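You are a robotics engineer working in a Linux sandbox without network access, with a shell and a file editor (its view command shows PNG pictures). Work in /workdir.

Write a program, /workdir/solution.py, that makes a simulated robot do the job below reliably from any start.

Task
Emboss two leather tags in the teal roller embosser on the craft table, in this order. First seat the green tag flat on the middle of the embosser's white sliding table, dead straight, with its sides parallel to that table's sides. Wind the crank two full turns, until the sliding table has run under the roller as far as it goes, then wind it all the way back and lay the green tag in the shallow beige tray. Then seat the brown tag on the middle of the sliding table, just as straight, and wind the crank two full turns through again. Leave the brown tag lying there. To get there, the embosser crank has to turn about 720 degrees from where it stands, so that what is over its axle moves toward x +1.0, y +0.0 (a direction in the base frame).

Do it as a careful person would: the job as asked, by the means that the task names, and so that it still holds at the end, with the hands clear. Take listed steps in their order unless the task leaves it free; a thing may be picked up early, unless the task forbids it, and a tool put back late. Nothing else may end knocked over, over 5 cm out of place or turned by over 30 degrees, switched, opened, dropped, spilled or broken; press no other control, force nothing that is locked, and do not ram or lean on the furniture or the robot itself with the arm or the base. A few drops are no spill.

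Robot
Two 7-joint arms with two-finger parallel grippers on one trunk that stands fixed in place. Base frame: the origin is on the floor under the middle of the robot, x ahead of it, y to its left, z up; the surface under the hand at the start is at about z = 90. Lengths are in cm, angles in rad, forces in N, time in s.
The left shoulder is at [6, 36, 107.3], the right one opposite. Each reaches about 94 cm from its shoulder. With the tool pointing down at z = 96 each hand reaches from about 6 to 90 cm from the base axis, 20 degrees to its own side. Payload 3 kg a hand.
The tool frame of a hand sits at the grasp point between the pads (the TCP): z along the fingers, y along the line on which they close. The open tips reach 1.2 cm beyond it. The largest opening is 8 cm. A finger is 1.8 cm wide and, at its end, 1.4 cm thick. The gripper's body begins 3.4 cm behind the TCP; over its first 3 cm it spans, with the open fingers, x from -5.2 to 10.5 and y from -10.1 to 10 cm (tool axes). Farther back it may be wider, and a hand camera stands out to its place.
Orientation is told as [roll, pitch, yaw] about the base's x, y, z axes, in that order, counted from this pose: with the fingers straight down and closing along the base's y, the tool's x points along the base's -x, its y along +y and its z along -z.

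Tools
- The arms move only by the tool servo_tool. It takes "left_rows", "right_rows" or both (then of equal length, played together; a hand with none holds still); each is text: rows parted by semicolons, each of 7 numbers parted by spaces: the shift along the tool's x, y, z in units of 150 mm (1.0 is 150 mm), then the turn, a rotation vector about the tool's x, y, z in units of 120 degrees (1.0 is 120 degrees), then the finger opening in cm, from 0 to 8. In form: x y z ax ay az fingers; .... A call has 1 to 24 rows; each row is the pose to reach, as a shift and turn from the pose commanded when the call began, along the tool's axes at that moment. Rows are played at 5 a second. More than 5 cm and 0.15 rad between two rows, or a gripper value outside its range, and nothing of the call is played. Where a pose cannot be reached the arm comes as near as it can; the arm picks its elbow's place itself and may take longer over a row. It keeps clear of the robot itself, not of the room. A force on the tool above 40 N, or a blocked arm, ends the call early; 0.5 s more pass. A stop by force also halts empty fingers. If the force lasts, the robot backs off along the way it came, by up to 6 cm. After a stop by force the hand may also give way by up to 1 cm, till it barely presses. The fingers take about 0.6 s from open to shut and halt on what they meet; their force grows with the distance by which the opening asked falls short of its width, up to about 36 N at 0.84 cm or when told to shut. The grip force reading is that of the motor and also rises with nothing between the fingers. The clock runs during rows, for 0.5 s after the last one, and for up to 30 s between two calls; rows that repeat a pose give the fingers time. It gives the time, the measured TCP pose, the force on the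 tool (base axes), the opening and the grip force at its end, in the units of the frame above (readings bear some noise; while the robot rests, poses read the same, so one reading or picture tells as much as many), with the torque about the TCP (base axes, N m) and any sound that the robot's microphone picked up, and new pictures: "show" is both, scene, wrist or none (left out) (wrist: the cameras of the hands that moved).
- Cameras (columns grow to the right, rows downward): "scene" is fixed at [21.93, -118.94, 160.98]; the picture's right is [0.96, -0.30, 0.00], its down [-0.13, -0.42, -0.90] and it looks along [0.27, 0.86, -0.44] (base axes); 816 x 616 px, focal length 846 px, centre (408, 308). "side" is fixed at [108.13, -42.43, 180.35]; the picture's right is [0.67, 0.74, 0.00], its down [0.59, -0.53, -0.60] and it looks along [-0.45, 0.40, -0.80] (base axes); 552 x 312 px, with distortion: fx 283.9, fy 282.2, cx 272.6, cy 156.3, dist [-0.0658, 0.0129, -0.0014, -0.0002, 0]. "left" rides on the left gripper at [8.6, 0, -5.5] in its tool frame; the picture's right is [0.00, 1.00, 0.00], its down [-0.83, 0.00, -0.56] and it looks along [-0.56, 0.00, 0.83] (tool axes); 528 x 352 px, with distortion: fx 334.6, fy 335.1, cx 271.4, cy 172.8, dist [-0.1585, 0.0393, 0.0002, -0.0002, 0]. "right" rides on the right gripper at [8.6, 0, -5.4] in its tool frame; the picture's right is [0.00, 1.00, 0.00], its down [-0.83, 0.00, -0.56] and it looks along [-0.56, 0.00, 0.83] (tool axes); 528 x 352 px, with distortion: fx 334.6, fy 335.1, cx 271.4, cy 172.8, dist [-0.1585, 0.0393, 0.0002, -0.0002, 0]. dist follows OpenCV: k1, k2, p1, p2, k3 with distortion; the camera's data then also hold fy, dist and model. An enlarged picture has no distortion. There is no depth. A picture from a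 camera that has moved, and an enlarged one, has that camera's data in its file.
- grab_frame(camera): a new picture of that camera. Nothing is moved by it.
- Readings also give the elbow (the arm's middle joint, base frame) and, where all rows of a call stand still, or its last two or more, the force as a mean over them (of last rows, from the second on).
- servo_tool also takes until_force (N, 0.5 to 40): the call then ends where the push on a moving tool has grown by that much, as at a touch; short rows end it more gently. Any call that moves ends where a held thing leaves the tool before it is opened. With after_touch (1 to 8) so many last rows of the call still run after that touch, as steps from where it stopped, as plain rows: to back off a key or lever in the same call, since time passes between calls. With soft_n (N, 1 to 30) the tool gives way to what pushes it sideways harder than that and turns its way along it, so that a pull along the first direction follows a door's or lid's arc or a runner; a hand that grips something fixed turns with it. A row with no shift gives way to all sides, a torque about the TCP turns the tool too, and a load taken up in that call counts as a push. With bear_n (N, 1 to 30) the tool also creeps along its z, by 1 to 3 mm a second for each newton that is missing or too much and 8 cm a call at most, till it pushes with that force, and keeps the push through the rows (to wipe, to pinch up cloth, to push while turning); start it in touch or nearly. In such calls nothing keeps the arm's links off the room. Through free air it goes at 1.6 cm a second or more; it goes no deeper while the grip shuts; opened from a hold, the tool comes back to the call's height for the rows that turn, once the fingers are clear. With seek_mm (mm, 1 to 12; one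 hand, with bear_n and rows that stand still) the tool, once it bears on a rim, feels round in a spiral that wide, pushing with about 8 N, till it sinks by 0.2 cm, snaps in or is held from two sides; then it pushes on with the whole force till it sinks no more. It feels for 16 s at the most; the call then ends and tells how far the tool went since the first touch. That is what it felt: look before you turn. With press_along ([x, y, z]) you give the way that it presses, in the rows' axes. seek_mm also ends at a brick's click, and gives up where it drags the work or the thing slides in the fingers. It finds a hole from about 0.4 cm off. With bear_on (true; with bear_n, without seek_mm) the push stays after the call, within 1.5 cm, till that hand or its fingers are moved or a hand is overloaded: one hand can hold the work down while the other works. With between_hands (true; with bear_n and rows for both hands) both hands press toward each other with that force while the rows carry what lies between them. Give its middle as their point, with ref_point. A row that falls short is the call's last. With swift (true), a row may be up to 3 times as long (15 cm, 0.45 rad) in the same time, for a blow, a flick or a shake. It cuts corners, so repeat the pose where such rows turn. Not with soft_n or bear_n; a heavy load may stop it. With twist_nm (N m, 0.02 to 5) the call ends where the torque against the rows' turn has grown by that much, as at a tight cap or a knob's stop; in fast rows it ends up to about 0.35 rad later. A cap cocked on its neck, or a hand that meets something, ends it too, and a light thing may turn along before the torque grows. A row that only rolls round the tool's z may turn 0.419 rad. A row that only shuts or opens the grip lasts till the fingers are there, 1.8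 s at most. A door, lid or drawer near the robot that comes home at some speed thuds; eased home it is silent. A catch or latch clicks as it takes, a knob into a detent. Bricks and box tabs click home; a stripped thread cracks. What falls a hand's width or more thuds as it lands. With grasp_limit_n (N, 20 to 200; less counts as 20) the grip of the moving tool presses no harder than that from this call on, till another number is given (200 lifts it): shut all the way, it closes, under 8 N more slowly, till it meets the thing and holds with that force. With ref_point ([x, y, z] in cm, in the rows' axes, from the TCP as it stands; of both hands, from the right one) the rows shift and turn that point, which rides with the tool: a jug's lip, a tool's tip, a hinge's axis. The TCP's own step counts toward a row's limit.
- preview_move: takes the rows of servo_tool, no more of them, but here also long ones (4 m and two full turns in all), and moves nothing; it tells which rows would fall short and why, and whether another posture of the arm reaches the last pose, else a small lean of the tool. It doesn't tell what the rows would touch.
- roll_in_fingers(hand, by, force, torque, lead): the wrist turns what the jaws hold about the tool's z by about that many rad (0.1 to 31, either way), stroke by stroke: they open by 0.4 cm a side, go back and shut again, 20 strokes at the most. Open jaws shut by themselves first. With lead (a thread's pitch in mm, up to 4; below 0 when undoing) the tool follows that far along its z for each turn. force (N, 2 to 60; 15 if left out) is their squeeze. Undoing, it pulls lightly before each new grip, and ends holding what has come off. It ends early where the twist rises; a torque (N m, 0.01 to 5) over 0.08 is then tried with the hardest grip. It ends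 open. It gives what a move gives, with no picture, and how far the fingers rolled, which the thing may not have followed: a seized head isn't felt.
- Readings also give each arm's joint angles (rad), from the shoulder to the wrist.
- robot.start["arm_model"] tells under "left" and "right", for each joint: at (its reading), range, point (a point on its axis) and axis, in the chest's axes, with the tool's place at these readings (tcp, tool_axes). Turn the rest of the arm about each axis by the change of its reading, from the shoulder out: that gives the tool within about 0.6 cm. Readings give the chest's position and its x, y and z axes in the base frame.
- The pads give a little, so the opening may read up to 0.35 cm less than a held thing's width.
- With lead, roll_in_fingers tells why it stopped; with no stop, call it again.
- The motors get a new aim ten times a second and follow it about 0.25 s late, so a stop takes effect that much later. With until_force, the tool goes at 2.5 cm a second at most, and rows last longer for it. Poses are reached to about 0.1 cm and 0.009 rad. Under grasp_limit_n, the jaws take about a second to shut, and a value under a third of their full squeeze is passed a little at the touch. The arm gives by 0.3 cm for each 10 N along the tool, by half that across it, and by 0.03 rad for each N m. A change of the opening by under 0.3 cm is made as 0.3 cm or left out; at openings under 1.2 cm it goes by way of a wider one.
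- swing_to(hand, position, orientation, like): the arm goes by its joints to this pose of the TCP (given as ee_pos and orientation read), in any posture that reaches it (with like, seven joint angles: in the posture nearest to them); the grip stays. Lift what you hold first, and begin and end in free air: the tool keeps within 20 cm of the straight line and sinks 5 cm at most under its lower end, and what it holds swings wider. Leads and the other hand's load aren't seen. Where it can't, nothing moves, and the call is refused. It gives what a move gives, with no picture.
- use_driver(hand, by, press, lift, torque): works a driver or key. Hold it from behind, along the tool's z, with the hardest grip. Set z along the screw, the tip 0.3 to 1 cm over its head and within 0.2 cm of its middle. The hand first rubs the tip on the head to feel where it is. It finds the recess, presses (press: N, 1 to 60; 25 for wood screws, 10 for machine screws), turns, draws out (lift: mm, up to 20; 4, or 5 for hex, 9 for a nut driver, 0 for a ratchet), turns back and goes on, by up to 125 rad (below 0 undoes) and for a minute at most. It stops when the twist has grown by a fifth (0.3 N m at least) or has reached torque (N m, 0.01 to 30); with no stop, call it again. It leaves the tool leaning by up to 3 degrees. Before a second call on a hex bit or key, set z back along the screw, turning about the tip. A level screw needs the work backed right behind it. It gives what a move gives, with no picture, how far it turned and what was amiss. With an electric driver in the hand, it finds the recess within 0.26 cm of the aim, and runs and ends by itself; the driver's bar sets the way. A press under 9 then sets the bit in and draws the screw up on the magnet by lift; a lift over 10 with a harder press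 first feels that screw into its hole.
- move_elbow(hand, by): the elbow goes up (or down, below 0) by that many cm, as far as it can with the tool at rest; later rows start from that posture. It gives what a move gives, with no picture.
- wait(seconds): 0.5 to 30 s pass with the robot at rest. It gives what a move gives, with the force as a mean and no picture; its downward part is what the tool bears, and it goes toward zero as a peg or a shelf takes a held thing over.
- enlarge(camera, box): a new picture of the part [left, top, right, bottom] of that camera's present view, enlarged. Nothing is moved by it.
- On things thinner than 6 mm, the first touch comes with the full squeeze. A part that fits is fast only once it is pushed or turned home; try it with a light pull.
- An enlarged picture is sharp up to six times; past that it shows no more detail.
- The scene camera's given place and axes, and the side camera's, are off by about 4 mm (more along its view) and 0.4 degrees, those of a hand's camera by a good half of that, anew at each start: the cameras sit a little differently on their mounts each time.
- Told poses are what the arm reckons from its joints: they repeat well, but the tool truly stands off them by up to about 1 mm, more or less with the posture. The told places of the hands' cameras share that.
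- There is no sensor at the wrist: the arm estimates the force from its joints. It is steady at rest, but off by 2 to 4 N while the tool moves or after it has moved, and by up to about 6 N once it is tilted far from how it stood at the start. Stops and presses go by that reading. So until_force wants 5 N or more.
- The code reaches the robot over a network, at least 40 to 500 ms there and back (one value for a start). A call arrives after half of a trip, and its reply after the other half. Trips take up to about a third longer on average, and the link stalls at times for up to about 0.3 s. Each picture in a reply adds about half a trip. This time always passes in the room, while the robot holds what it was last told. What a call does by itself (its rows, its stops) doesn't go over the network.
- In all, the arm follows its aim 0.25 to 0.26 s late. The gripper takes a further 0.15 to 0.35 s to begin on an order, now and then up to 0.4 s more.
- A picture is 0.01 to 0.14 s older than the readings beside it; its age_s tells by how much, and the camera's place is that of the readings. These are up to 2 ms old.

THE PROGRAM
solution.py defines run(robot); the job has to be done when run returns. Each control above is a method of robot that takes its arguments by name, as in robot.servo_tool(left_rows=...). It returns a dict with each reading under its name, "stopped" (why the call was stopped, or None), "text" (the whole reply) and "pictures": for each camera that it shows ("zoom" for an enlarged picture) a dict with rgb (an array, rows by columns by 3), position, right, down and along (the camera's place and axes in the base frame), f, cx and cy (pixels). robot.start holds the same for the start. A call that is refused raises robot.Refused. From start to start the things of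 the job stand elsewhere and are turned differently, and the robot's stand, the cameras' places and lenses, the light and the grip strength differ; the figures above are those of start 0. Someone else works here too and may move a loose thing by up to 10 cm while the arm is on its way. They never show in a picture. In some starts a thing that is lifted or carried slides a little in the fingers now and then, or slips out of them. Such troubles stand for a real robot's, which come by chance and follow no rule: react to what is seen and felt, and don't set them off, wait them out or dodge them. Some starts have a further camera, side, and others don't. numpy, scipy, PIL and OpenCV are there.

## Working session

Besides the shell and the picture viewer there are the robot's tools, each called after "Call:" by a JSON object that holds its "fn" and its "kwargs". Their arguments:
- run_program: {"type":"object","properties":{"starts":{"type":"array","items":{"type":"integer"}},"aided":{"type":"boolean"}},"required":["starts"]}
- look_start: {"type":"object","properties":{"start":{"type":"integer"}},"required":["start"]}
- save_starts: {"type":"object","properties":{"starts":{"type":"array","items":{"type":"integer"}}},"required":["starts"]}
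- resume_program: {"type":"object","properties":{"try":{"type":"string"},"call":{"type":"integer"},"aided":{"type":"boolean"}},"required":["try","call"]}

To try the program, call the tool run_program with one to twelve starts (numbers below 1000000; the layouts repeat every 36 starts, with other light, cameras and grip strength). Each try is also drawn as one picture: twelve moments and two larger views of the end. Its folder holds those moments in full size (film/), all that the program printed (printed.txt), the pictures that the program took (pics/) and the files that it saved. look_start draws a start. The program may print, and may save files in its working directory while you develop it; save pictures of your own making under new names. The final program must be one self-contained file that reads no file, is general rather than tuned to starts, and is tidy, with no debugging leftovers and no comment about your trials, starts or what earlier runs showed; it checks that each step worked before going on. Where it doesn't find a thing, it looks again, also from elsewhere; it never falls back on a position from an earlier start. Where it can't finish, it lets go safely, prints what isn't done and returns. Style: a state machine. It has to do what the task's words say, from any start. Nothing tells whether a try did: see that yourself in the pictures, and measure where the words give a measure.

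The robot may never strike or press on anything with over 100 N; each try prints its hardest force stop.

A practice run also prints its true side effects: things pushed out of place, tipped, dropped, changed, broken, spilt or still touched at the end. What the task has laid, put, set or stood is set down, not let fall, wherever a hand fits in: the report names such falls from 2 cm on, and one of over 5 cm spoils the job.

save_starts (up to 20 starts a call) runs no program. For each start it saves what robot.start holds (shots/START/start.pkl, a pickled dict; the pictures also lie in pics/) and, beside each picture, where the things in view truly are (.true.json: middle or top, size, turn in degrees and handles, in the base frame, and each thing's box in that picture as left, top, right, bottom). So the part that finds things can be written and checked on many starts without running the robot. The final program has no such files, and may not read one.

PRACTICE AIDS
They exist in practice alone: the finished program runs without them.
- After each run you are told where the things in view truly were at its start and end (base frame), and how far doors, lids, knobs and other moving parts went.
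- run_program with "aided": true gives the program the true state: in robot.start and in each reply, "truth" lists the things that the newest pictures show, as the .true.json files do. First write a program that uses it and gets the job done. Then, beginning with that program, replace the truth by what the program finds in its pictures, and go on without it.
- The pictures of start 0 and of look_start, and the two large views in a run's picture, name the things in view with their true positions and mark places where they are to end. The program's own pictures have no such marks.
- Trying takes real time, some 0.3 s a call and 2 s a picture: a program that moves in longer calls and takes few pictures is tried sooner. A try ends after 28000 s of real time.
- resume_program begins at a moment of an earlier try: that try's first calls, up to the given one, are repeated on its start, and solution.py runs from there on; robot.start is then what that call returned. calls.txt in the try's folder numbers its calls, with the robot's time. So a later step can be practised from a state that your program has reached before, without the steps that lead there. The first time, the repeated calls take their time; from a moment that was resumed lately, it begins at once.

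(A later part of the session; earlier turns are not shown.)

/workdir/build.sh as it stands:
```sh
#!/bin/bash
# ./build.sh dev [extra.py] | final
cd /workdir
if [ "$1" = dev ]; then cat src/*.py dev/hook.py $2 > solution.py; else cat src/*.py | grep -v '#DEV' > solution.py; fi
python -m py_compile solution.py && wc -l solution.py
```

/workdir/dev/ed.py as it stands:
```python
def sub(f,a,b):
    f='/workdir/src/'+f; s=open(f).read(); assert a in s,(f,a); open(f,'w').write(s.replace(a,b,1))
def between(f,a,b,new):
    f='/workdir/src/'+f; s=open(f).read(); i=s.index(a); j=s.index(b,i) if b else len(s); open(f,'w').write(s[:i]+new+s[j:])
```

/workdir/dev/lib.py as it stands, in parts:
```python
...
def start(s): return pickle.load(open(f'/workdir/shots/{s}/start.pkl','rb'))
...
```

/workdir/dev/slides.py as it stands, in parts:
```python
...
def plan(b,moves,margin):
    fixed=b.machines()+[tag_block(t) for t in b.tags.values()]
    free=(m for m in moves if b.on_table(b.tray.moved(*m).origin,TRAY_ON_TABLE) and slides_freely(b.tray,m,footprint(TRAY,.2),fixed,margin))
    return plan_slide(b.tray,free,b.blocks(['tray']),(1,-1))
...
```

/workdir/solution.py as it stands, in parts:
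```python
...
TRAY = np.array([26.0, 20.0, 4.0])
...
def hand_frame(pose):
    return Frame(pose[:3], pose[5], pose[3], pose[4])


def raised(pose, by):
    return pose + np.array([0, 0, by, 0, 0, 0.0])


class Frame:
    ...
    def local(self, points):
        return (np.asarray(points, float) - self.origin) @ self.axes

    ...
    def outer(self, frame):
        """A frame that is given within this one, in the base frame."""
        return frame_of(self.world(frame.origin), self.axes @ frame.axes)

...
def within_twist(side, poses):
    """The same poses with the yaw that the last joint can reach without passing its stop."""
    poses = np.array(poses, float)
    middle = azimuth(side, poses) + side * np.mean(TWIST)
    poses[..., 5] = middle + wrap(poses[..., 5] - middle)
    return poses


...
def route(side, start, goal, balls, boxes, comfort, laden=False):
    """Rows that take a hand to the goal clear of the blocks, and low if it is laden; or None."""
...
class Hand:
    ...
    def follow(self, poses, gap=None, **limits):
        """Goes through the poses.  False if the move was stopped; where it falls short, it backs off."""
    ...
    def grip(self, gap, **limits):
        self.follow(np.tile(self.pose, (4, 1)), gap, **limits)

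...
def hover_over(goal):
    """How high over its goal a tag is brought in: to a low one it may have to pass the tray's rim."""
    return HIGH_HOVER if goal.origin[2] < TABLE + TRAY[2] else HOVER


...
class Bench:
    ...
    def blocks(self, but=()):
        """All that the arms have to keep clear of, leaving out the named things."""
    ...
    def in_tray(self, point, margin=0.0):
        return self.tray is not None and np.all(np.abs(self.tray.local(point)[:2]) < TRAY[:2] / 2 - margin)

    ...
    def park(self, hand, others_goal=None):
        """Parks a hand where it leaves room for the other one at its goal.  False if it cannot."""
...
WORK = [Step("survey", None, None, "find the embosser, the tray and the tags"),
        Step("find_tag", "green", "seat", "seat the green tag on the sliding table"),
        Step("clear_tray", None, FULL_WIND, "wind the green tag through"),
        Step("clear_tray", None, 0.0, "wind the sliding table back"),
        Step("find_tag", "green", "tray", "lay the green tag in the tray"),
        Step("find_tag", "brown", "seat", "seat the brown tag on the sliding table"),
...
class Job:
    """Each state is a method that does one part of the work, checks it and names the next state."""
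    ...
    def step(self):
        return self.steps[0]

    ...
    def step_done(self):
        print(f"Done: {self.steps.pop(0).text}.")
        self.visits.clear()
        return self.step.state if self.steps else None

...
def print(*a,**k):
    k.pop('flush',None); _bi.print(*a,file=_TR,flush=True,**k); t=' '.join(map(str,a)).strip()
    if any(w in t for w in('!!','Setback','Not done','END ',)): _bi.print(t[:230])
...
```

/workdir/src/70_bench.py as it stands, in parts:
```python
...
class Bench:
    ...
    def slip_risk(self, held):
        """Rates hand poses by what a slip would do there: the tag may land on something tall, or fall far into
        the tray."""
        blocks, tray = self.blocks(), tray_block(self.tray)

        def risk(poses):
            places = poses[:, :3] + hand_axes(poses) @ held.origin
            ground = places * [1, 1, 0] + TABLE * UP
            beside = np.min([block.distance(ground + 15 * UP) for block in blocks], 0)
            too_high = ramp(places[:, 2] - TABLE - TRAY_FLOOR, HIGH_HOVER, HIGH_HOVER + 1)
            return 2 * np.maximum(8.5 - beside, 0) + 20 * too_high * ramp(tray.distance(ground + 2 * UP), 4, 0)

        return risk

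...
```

```bash
cd /workdir; cat dev/stress_gap.py; export OMP_NUM_THREADS=1 OPENBLAS_NUM_THREADS=1; python dev/falls.py 8 36 2 > /tmp/f0.txt & python dev/falls.py 9 36 2 > /tmp/f1.txt; wait; cat /tmp/f0.txt /tmp/f1.txt | sort -n | sed "s/'//g"
```

```text
# ---- dev: no winding; the green tag is let fall between the embosser and the tray
WORK[:]=[WORK[0],WORK[1],WORK[2],WORK[4]]
Job.take_crank=lambda self:self.step_done()
_oc=Job.carry_tag; _DROP=[True]
def _carry(self):
    b,h=self.bench,self.hand
    if self.step.target!='tray' or not _DROP[0]: return _oc(self)
    _DROP[0]=False
    rows=route(h.side,h.pose,within_twist(h.side,raised(self.plan.end,hover_over(self.plan.goal))),h.balls,b.blocks([self.step.colour]),2.0,True)
    V=np.array([b.embosser.local(hand_frame(r).outer(h.held).origin)[1] for r in rows]); k=np.argmin(np.abs(V+14.5))
    b.parked.pop(h.side,None); h.follow(rows[:k+1]); held=h.held; h.held=None; h.grip(8); h.held=held
    print('\n  DROP at',b.embosser.local(hand_frame(h.pose).outer(held).origin).round(1),end='')
    return 'lost_tag'
Job.carry_tag=_carry
8 8 ok {tray cm: 0.0, tray rows: 0.0, near cm: 1.0, max: 4.6, plate cm: 0.0, rows: 26.0, room: 0.9} 31
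9 9 ok {tray cm: 0.0, tray rows: 0.0, near cm: 0.0, max: 4.6, plate cm: 0.0, rows: 30.0, room: 1.0} 35
10 10 ok {tray cm: 0.0, tray rows: 0.0, near cm: 0.0, max: 4.6, plate cm: 0.0, rows: 30.0, room: 0.9} 35
11 11 ok {tray cm: 0.0, tray rows: 0.0, near cm: 0.0, max: 4.6, plate cm: 0.0, rows: 37.0, room: 0.9} 40
12 12 ok {tray cm: 0.0, tray rows: 0.0, near cm: 0.0, max: 4.6, plate cm: 0.0, rows: 50.0, room: 0.9} 34
13 13 ok {tray cm: 0.0, tray rows: 0.0, near cm: 0.0, max: 4.6, plate cm: 0.0, rows: 29.0, room: 1.0} 30
14 14 ok {tray cm: 0.0, tray rows: 0.0, near cm: 0.0, max: 4.6, plate cm: 0.0, rows: 30.0, room: 1.0} 37
15 15 ok {tray cm: 0.0, tray rows: 0.0, near cm: 0.0, max: 4.6, plate cm: 0.0, rows: 27.0, room: 1.0} 33
16 16 ok {tray cm: 0.0, tray rows: 0.0, near cm: 0.0, max: 4.6, plate cm: 0.0, rows: 32.0, room: 0.9} 46
17 17 ok {tray cm: 0.0, tray rows: 0.0, near cm: 0.0, max: 4.6, plate cm: 0.0, rows: 28.0, room: 1.0} 33
18 18 ok {tray cm: 0.0, tray rows: 0.0, near cm: 0.0, max: 4.6, plate cm: 0.0, rows: 47.0, room: 1.0} 35
19 19 ok {tray cm: 0.0, tray rows: 0.0, near cm: 0.0, max: 4.6, plate cm: 0.0, rows: 27.0, room: 1.0} 34
20 20 ok {tray cm: 0.0, tray rows: 0.0, near cm: 0.0, max: 4.6, plate cm: 0.0, rows: 39.0, room: 1.0} 32
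21 21 ok {tray cm: 0.0, tray rows: 0.0, near cm: 0.0, max: 4.6, plate cm: 0.0, rows: 29.0, room: 1.0} 34
22 22 ok {tray cm: 0.0, tray rows: 0.0, near cm: 0.0, max: 4.6, plate cm: 0.0, rows: 41.0, room: 0.9} 34
23 23 ok {tray cm: 0.0, tray rows: 0.0, near cm: 0.0, max: 4.6, plate cm: 0.0, rows: 37.0, room: 1.0} 31 {Setback in return_tray: the tray cannot be slid: 1}
24 24 ok {tray cm: 0.0, tray rows: 0.0, near cm: 0.0, max: 4.6, plate cm: 0.0, rows: 29.0, room: 1.0} 38
25 25 ok {tray cm: 0.0, tray rows: 0.0, near cm: 0.0, max: 4.6, plate cm: 0.0, rows: 36.0, room: 1.0} 33
26 26 ok {tray cm: 0.0, tray rows: 0.0, near cm: 0.0, max: 4.6, plate cm: 0.0, rows: 28.0, room: 1.0} 31
27 27 ok {tray cm: 0.0, tray rows: 0.0, near cm: 0.0, max: 4.6, plate cm: 0.0, rows: 42.0, room: 1.0} 35
28 28 ok {tray cm: 0.0, tray rows: 0.0, near cm: 0.0, max: 4.6, plate cm: 0.0, rows: 49.0, room: 0.8} 32
29 29 ok {tray cm: 0.0, tray rows: 0.0, near cm: 0.0, max: 4.6, plate cm: 0.0, rows: 43.0, room: 1.0} 39
30 30 ok {tray cm: 0.0, tray rows: 0.0, near cm: 0.0, max: 4.6, plate cm: 0.0, rows: 28.0, room: 1.0} 26
31 31 ok {tray cm: 0.0, tray rows: 0.0, near cm: 0.0, max: 4.6, plate cm: 0.0, rows: 28.0, room: 1.0} 26
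32 32 ok {tray cm: 0.0, tray rows: 0.0, near cm: 0.0, max: 4.6, plate cm: 0.0, rows: 31.0, room: 1.0} 30
33 33 ok {tray cm: 0.0, tray rows: 0.0, near cm: 0.0, max: 4.6, plate cm: 0.0, rows: 27.0, room: 1.0} 24
34 34 ok {tray cm: 0.0, tray rows: 0.0, near cm: 0.0, max: 4.6, plate cm: 0.0, rows: 51.0, room: 0.9} 33
35 35 ok {tray cm: 0.0, tray rows: 0.0, near cm: 0.0, max: 4.6, plate cm: 0.0, rows: 39.0, room: 0.8} 30
```

```bash
cd /workdir; cat > dev/stress_rim.py <<'EOF'

# ---- dev: no winding; the green tag is let fall at the tray's rim
WORK[:]=[WORK[0],WORK[1],WORK[2],WORK[4]]
Job.take_crank=lambda self:self.step_done()
_oc=Job.carry_tag; _DROP=[2]
def _carry(self):
    b,h=self.bench,self.hand
    if self.step.target!='tray' or not _DROP[0] or b.in_tray(b.tags['green'].origin): return _oc(self)
    d=np.random.default_rng(int(b.robot.start['left_ee_pos'][0]*100)+_DROP[0]).uniform(-1.5,2) if _DROP[0]==2 else -1.2
    _DROP[0]-=1
    b.park(b.hands[-h.side],self.plan.end)
    rows=route(h.side,h.pose,within_twist(h.side,raised(self.plan.end,hover_over(self.plan.goal))),h.balls,b.blocks([self.step.colour]),2.0,b.slip_risk(h.held))
    V=np.array([(np.abs(b.tray.local(hand_frame(r).outer(h.held).origin)[:2])-TRAY[:2]/2).max() for r in rows]); k=np.argmax(V<d)
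    b.parked.pop(h.side,None); h.follow(rows[:k+1]); held=h.held; h.held=None; h.grip(8); h.held=held
    print('\n  !!DROP at %.1f'%V[k],hand_frame(h.pose).outer(held).origin.round(1),end='')
    return 'lost_tag'
Job.carry_tag=_carry
EOF
./build.sh dev dev/stress_rim.py
```

```text
1774 solution.py
```

Call:
{"fn": "run_program", "kwargs": {"starts": [1,3,7,9,14,17], "aided": true}}

```text
start 1: the program ran to its end; ended at 249 s after 84 calls; force stops 0; side effects: none; picture: runs/025_start1/film.png
truly, at the start (base frame, cm): leather tag middle [59.6, 27.5, 90.2], turned -62.0 degrees; embosser table top [53.5, 5.0, 95.0], turned -90.0 degrees; embosser crank middle [65.0, -9.8, 105.3], turned to 0.0 degrees (shut 0.0, open 720.0); finished work tray top [47.1, -21.7, 90.2], turned -21.0 degrees; leather tag middle [39.4, 36.0, 90.2], turned 14.0 degrees; embosser yoke middle [65.0, 5.0, 101.2], slid to -0.0 (shut 0.0, open 0.8); embosser roller middle [65.0, 5.0, 97.8], turned to 0.0 degrees (shut 0.0, open 360.0); embosser table middle [58.3, 5.0, 94.5], slid to 0.0 (shut 0.0, open 16.0); finished work tray middle [47.1, -21.7, 92.0], turned -21.0 degrees; badge press lever middle [59.2, -58.1, 127.0], turned to -0.0 degrees (shut 0.0, open 65.0)
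truly, at the end (base frame, cm): leather tag middle [47.5, -22.1, 90.6], turned 90.0 degrees; embosser table top [53.5, 5.0, 95.0], turned -90.0 degrees; embosser crank middle [65.0, -9.8, 105.3], turned to 0.0 degrees (shut 0.0, open 720.0); finished work tray top [47.5, -21.8, 90.2], turned -20.0 degrees; leather tag middle [39.4, 36.0, 90.2], turned 14.0 degrees; badge press lever middle [59.2, -58.1, 127.0], turned to -0.0 degrees (shut 0.0, open 65.0); badge press ram middle [59.0, -52.0, 105.1], slid to -0.0 (shut 0.0, open 5.0)
truly, parts that move: embosser crank turns from 0 (shut) to 720 (open) degrees: 0 at the start, 0 to 0 on the way, 0 at the end; embosser yoke slides from 0 (shut) to 8 (open) mm: -0 at the start, -0 to -0 on the way, -0 at the end; embosser roller turns from 0 (shut) to 360 (open) degrees: 0 at the start, 0 to 0 on the way, 0 at the end; embosser table slides from 0 (shut) to 160 (open) mm: 0 at the start, 0 to 0 on the way, 0 at the end; badge press lever turns from 0 (shut) to 65 (open) degrees: -0 at the start, -0 to -0 on the way, -0 at the end; badge press ram slides from 0 (shut) to 50 (open) mm: -0 at the start, -0 to -0 on the way, -0 at the end; craft pen drawer slides from 0 (shut) to 368 (open) mm: 0 at the start, 0 to 0 on the way, 0 at the end
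!!DROP at -1.6 [ 48.1 -15.6  95. ]
END calls 84 t 249.1 max elbow dev 6.7 cpu 60

start 3: the program ran to its end; ended at 358 s after 118 calls; force stops 0; side effects: none; picture: runs/025_start3/film.png
truly, at the start (base frame, cm): leather tag middle [64.2, 25.9, 90.2], turned 131.0 degrees; embosser table top [53.5, 5.0, 95.0], turned -90.0 degrees; embosser crank middle [65.0, -9.7, 105.3], turned to 0.0 degrees (shut 0.0, open 720.0); finished work tray top [56.3, -19.6, 90.2], turned -5.0 degrees; leather tag middle [41.2, 38.2, 90.2], turned 9.0 degrees; badge press lever middle [59.2, -58.1, 127.0], turned to -0.0 degrees (shut 0.0, open 65.0); badge press ram middle [59.0, -52.0, 105.1], slid to -0.0 (shut 0.0, open 5.0); embosser yoke middle [65.0, 5.0, 101.2], slid to -0.0 (shut 0.0, open 0.8); finished work tray middle [56.3, -19.6, 92.0], turned -5.0 degrees; embosser roller middle [65.0, 5.0, 97.8], turned to 0.0 degrees (shut 0.0, open 360.0); embosser table middle [58.3, 5.0, 94.5], slid to 0.0 (shut 0.0, open 16.0)
truly, at the end (base frame, cm): leather tag middle [56.0, -19.6, 90.6], turned -86.0 degrees; embosser table top [53.5, 5.0, 95.0], turned -90.0 degrees; embosser crank middle [65.0, -9.7, 105.3], turned to 0.0 degrees (shut 0.0, open 720.0); finished work tray top [56.3, -19.7, 90.2], turned -2.0 degrees; leather tag middle [41.2, 38.2, 90.2], turned 9.0 degrees; badge press lever middle [59.2, -58.1, 127.0], turned to -0.0 degrees (shut 0.0, open 65.0); badge press ram middle [59.0, -52.0, 105.1], slid to -0.0 (shut 0.0, open 5.0); badge blank middle [45.0, -74.0, 90.6], turned -90.0 degrees; badge blank middle [54.0, -74.0, 90.6], turned -90.0 degrees
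truly, parts that move: embosser crank turns from 0 (shut) to 720 (open) degrees: 0 at the start, 0 to 0 on the way, 0 at the end; badge press lever turns from 0 (shut) to 65 (open) degrees: -0 at the start, -0 to -0 on the way, -0 at the end; badge press ram slides from 0 (shut) to 50 (open) mm: -0 at the start, -0 to -0 on the way, -0 at the end; embosser yoke slides from 0 (shut) to 8 (open) mm: -0 at the start, -0 to -0 on the way, -0 at the end; embosser roller turns from 0 (shut) to 360 (open) degrees: 0 at the start, 0 to 0 on the way, 0 at the end; embosser table slides from 0 (shut) to 160 (open) mm: 0 at the start, 0 to 0 on the way, 0 at the end; craft pen drawer slides from 0 (shut) to 368 (open) mm: 0 at the start, 0 to 0 on the way, 0 at the end
!!DROP at 1.2 [ 53.5 -18.4  95. ]
!!DROP at -1.5 [ 47.9 -20.9  95. ]
END calls 118 t 357.4 max elbow dev 7.7 cpu 78

start 7: the program ran to its end; ended at 281 s after 101 calls; force stops 0; side effects: none; picture: runs/025_start7/film.png
truly, at the start (base frame, cm): leather tag middle [76.6, 17.7, 90.2], turned -50.0 degrees; embosser table top [53.5, -5.0, 95.0], turned -90.0 degrees; embosser crank middle [65.0, -19.7, 105.3], turned to 0.0 degrees (shut 0.0, open 720.0); finished work tray top [80.8, -30.3, 90.2], turned -15.0 degrees; leather tag middle [62.5, 24.1, 90.2], turned 97.0 degrees; embosser yoke middle [65.0, -5.0, 101.2], slid to -0.0 (shut 0.0, open 0.8); embosser roller middle [65.0, -5.0, 97.8], turned to 0.0 degrees (shut 0.0, open 360.0); embosser table middle [58.3, -5.0, 94.5], slid to 0.0 (shut 0.0, open 16.0); badge press lever middle [59.2, -68.1, 127.0], turned to -0.0 degrees (shut 0.0, open 65.0)
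truly, at the end (base frame, cm): leather tag middle [78.0, -30.0, 90.6], turned 90.0 degrees; embosser table top [53.5, -5.0, 95.0], turned -90.0 degrees; embosser crank middle [65.0, -19.7, 105.3], turned to 0.0 degrees (shut 0.0, open 720.0); finished work tray top [81.4, -30.6, 90.2], turned -13.0 degrees; leather tag middle [62.5, 24.1, 90.2], turned 97.0 degrees; badge press lever middle [59.2, -68.1, 127.0], turned to -0.0 degrees (shut 0.0, open 65.0); badge press ram middle [59.0, -62.0, 105.1], slid to -0.0 (shut 0.0, open 5.0)
truly, parts that move: embosser crank turns from 0 (shut) to 720 (open) degrees: 0 at the start, 0 to 0 on the way, 0 at the end; embosser yoke slides from 0 (shut) to 8 (open) mm: -0 at the start, -0 to -0 on the way, -0 at the end; embosser roller turns from 0 (shut) to 360 (open) degrees: 0 at the start, 0 to 0 on the way, 0 at the end; embosser table slides from 0 (shut) to 160 (open) mm: 0 at the start, 0 to 0 on the way, 0 at the end; badge press lever turns from 0 (shut) to 65 (open) degrees: -0 at the start, -0 to -0 on the way, -0 at the end; badge press ram slides from 0 (shut) to 50 (open) mm: -0 at the start, -0 to -0 on the way, -0 at the end
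!!STOP 17 stopped in row 18 (left hand): the held thing left the tool; the commanded pose is now the measured one [53.64 12.04 95.12  0.   -0.12 -0.78] [-0.4, -2.2, 1.5]
!!DROP at -0.5 [ 70.8 -38.1  94.9]
!!DROP at -2.0 [ 72.6 -37.5  95.1]
END calls 101 t 281.4 max elbow dev 4.3 cpu 76

start 9: the program ran to its end; ended at 336 s after 119 calls; force stops 0; side effects: none; picture: runs/025_start9/film.png
truly, at the start (base frame, cm): leather tag middle [69.5, 33.8, 90.2], turned 2.0 degrees; embosser table top [53.5, 5.0, 95.0], turned -90.0 degrees; embosser crank middle [65.0, -9.7, 105.3], turned to 0.0 degrees (shut 0.0, open 720.0); finished work tray top [56.8, -24.8, 90.2], turned -105.0 degrees; leather tag middle [44.5, 38.5, 90.2], turned 110.0 degrees; embosser yoke middle [65.0, 5.0, 101.2], slid to -0.0 (shut 0.0, open 0.8); badge press lever middle [59.2, -58.1, 127.0], turned to -0.0 degrees (shut 0.0, open 65.0); finished work tray middle [56.8, -24.8, 92.0], turned -105.0 degrees; badge press ram middle [59.0, -52.0, 105.1], slid to -0.0 (shut 0.0, open 5.0); embosser roller middle [65.0, 5.0, 97.8], turned to 0.0 degrees (shut 0.0, open 360.0); embosser table middle [58.3, 5.0, 94.5], slid to 0.0 (shut 0.0, open 16.0)
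truly, at the end (base frame, cm): leather tag middle [56.7, -25.3, 90.6], turned 89.0 degrees; embosser table top [53.5, 5.0, 95.0], turned -90.0 degrees; embosser crank middle [65.0, -9.7, 105.3], turned to 0.0 degrees (shut 0.0, open 720.0); finished work tray top [56.5, -24.8, 90.2], turned -107.0 degrees; leather tag middle [44.5, 38.5, 90.2], turned 110.0 degrees; badge press lever middle [59.2, -58.1, 127.0], turned to -0.0 degrees (shut 0.0, open 65.0); badge press ram middle [59.0, -52.0, 105.1], slid to -0.0 (shut 0.0, open 5.0)
truly, parts that move: embosser crank turns from 0 (shut) to 720 (open) degrees: 0 at the start, 0 to 0 on the way, 0 at the end; embosser yoke slides from 0 (shut) to 8 (open) mm: -0 at the start, -0 to -0 on the way, -0 at the end; badge press lever turns from 0 (shut) to 65 (open) degrees: -0 at the start, -0 to -0 on the way, -0 at the end; badge press ram slides from 0 (shut) to 50 (open) mm: -0 at the start, -0 to -0 on the way, -0 at the end; embosser roller turns from 0 (shut) to 360 (open) degrees: 0 at the start, 0 to 0 on the way, 0 at the end; embosser table slides from 0 (shut) to 160 (open) mm: 0 at the start, 0 to 0 on the way, 0 at the end; craft pen drawer slides from 0 (shut) to 368 (open) mm: 0 at the start, 0 to 0 on the way, 0 at the end
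!!DROP at 0.7 [ 47.4 -11.2  95. ]
Setback in make_room: the tray cannot be slid
!!DROP at -1.4 [ 51.  -21.3  95. ]
END calls 119 t 335.8 max elbow dev 10.7 cpu 72

start 14: the program ran to its end; ended at 226 s after 76 calls; force stops 0; side effects: none; picture: runs/025_start14/film.png
truly, at the start (base frame, cm): leather tag middle [77.4, 27.4, 90.2], turned -159.0 degrees; embosser table top [53.5, 5.0, 95.0], turned -90.0 degrees; embosser crank middle [65.0, -9.7, 105.3], turned to 0.0 degrees (shut 0.0, open 720.0); finished work tray top [48.6, -22.2, 90.2], turned -127.0 degrees; leather tag middle [51.6, 39.8, 90.2], turned 91.0 degrees; embosser yoke middle [65.0, 5.0, 101.2], slid to -0.0 (shut 0.0, open 0.8); embosser roller middle [65.0, 5.0, 97.8], turned to 0.0 degrees (shut 0.0, open 360.0); finished work tray middle [48.6, -22.2, 92.0], turned -127.0 degrees; embosser table middle [58.3, 5.0, 94.5], slid to 0.0 (shut 0.0, open 16.0); badge press ram middle [59.0, -52.0, 105.1], slid to -0.0 (shut 0.0, open 5.0); badge press lever middle [59.2, -58.1, 127.0], turned to -0.0 degrees (shut 0.0, open 65.0)
truly, at the end (base frame, cm): leather tag middle [48.0, -22.0, 90.6], turned -78.0 degrees; embosser table top [53.5, 5.0, 95.0], turned -90.0 degrees; embosser crank middle [65.0, -9.7, 105.3], turned to 0.1 degrees (shut 0.0, open 720.0); finished work tray top [48.3, -21.9, 90.2], turned -127.0 degrees; leather tag middle [51.6, 39.8, 90.2], turned 91.0 degrees; badge press lever middle [59.2, -58.1, 127.0], turned to -0.0 degrees (shut 0.0, open 65.0); badge press ram middle [59.0, -52.0, 105.1], slid to -0.0 (shut 0.0, open 5.0)
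truly, parts that move: embosser crank turns from 0 (shut) to 720 (open) degrees: 0 at the start, 0 to 0.1 on the way, 0.1 at the end; embosser yoke slides from 0 (shut) to 8 (open) mm: -0 at the start, -0 to -0 on the way, -0 at the end; embosser roller turns from 0 (shut) to 360 (open) degrees: 0 at the start, 0 to 0 on the way, 0 at the end; embosser table slides from 0 (shut) to 160 (open) mm: 0 at the start, 0 to 0 on the way, 0 at the end; badge press ram slides from 0 (shut) to 50 (open) mm: -0 at the start, -0 to -0 on the way, -0 at the end; badge press lever turns from 0 (shut) to 65 (open) degrees: -0 at the start, -0 to -0 on the way, -0 at the end; craft pen drawer slides from 0 (shut) to 368 (open) mm: 0 at the start, 0 to 0 on the way, 0 at the end
!!DROP at -0.3 [ 43.3 -13.6  94.9]
END calls 76 t 226.3 max elbow dev 6.4 cpu 53

start 17: the program ran to its end; ended at 254 s after 95 calls; force stops 0; side effects: none; picture: runs/025_start17/film.png
truly, at the start (base frame, cm): leather tag middle [55.5, 21.7, 90.2], turned 14.0 degrees; embosser table top [53.5, -5.0, 95.0], turned -90.0 degrees; embosser crank middle [65.0, -19.7, 105.3], turned to 0.0 degrees (shut 0.0, open 720.0); finished work tray top [54.8, -34.7, 90.2], turned -33.0 degrees; leather tag middle [45.5, 26.2, 90.2], turned 158.0 degrees; badge press lever middle [59.2, -68.1, 127.0], turned to -0.0 degrees (shut 0.0, open 65.0); badge press ram middle [59.0, -62.0, 105.1], slid to -0.0 (shut 0.0, open 5.0); embosser yoke middle [65.0, -5.0, 101.2], slid to -0.0 (shut 0.0, open 0.8); finished work tray middle [54.8, -34.7, 92.0], turned -33.0 degrees; embosser roller middle [65.0, -5.0, 97.8], turned to 0.0 degrees (shut 0.0, open 360.0); embosser table middle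 [58.3, -5.0, 94.5], slid to 0.0 (shut 0.0, open 16.0)
truly, at the end (base frame, cm): leather tag middle [53.4, -35.8, 90.6], turned 89.0 degrees; embosser table top [53.5, -5.0, 95.0], turned -90.0 degrees; embosser crank middle [65.0, -19.7, 105.3], turned to 0.0 degrees (shut 0.0, open 720.0); finished work tray top [53.5, -35.8, 90.2], turned -30.0 degrees; leather tag middle [45.5, 26.2, 90.2], turned 158.0 degrees; badge press lever middle [59.2, -68.1, 127.0], turned to -0.0 degrees (shut 0.0, open 65.0); badge press ram middle [59.0, -62.0, 105.1], slid to -0.0 (shut 0.0, open 5.0); finished work tray middle [53.5, -35.8, 92.0], turned -30.0 degrees
truly, parts that move: embosser crank turns from 0 (shut) to 720 (open) degrees: 0 at the start, 0 to 0 on the way, 0 at the end; badge press lever turns from 0 (shut) to 65 (open) degrees: -0 at the start, -0 to -0 on the way, -0 at the end; badge press ram slides from 0 (shut) to 50 (open) mm: -0 at the start, -0 to -0 on the way, -0 at the end; embosser yoke slides from 0 (shut) to 8 (open) mm: -0 at the start, -0 to -0 on the way, -0 at the end; embosser roller turns from 0 (shut) to 360 (open) degrees: 0 at the start, 0 to 0 on the way, 0 at the end; embosser table slides from 0 (shut) to 160 (open) mm: 0 at the start, 0 to 0 on the way, 0 at the end; craft pen drawer slides from 0 (shut) to 368 (open) mm: 0 at the start, 0 to 0 on the way, 0 at the end
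!!DROP at -0.6 [ 51.8 -24.3  94.9]
!!STOP 66 stopped in row 6 (right hand): the held thing left the tool; the commanded pose is now the measured one [ 49.7  -36.12  96.23   0.     0.    -0.01] [-1.3, 0.3, -0.8]
END calls 95 t 253.7 max elbow dev 7.0 cpu 58
```

```bash
cd /workdir; cat > /tmp/e.py <<'EOF'
exec(open('/workdir/dev/ed.py').read())
sub('70_bench.py','''        """Rates hand poses by what a slip would do there: the tag may land on something tall, or fall far into
        the tray."""''','''        """A rating of hand poses by the harm of a slip: a landing on something tall, or a long fall into the tray."""''')
EOF
python /tmp/e.py; ./build.sh final; awk 'length>120 {print FILENAME": "FNR}' solution.py; rm -rf v/src_final2; cp -r src v/src_final2; cp solution.py v/solution_final2.py
```

```text
1692 solution.py
```

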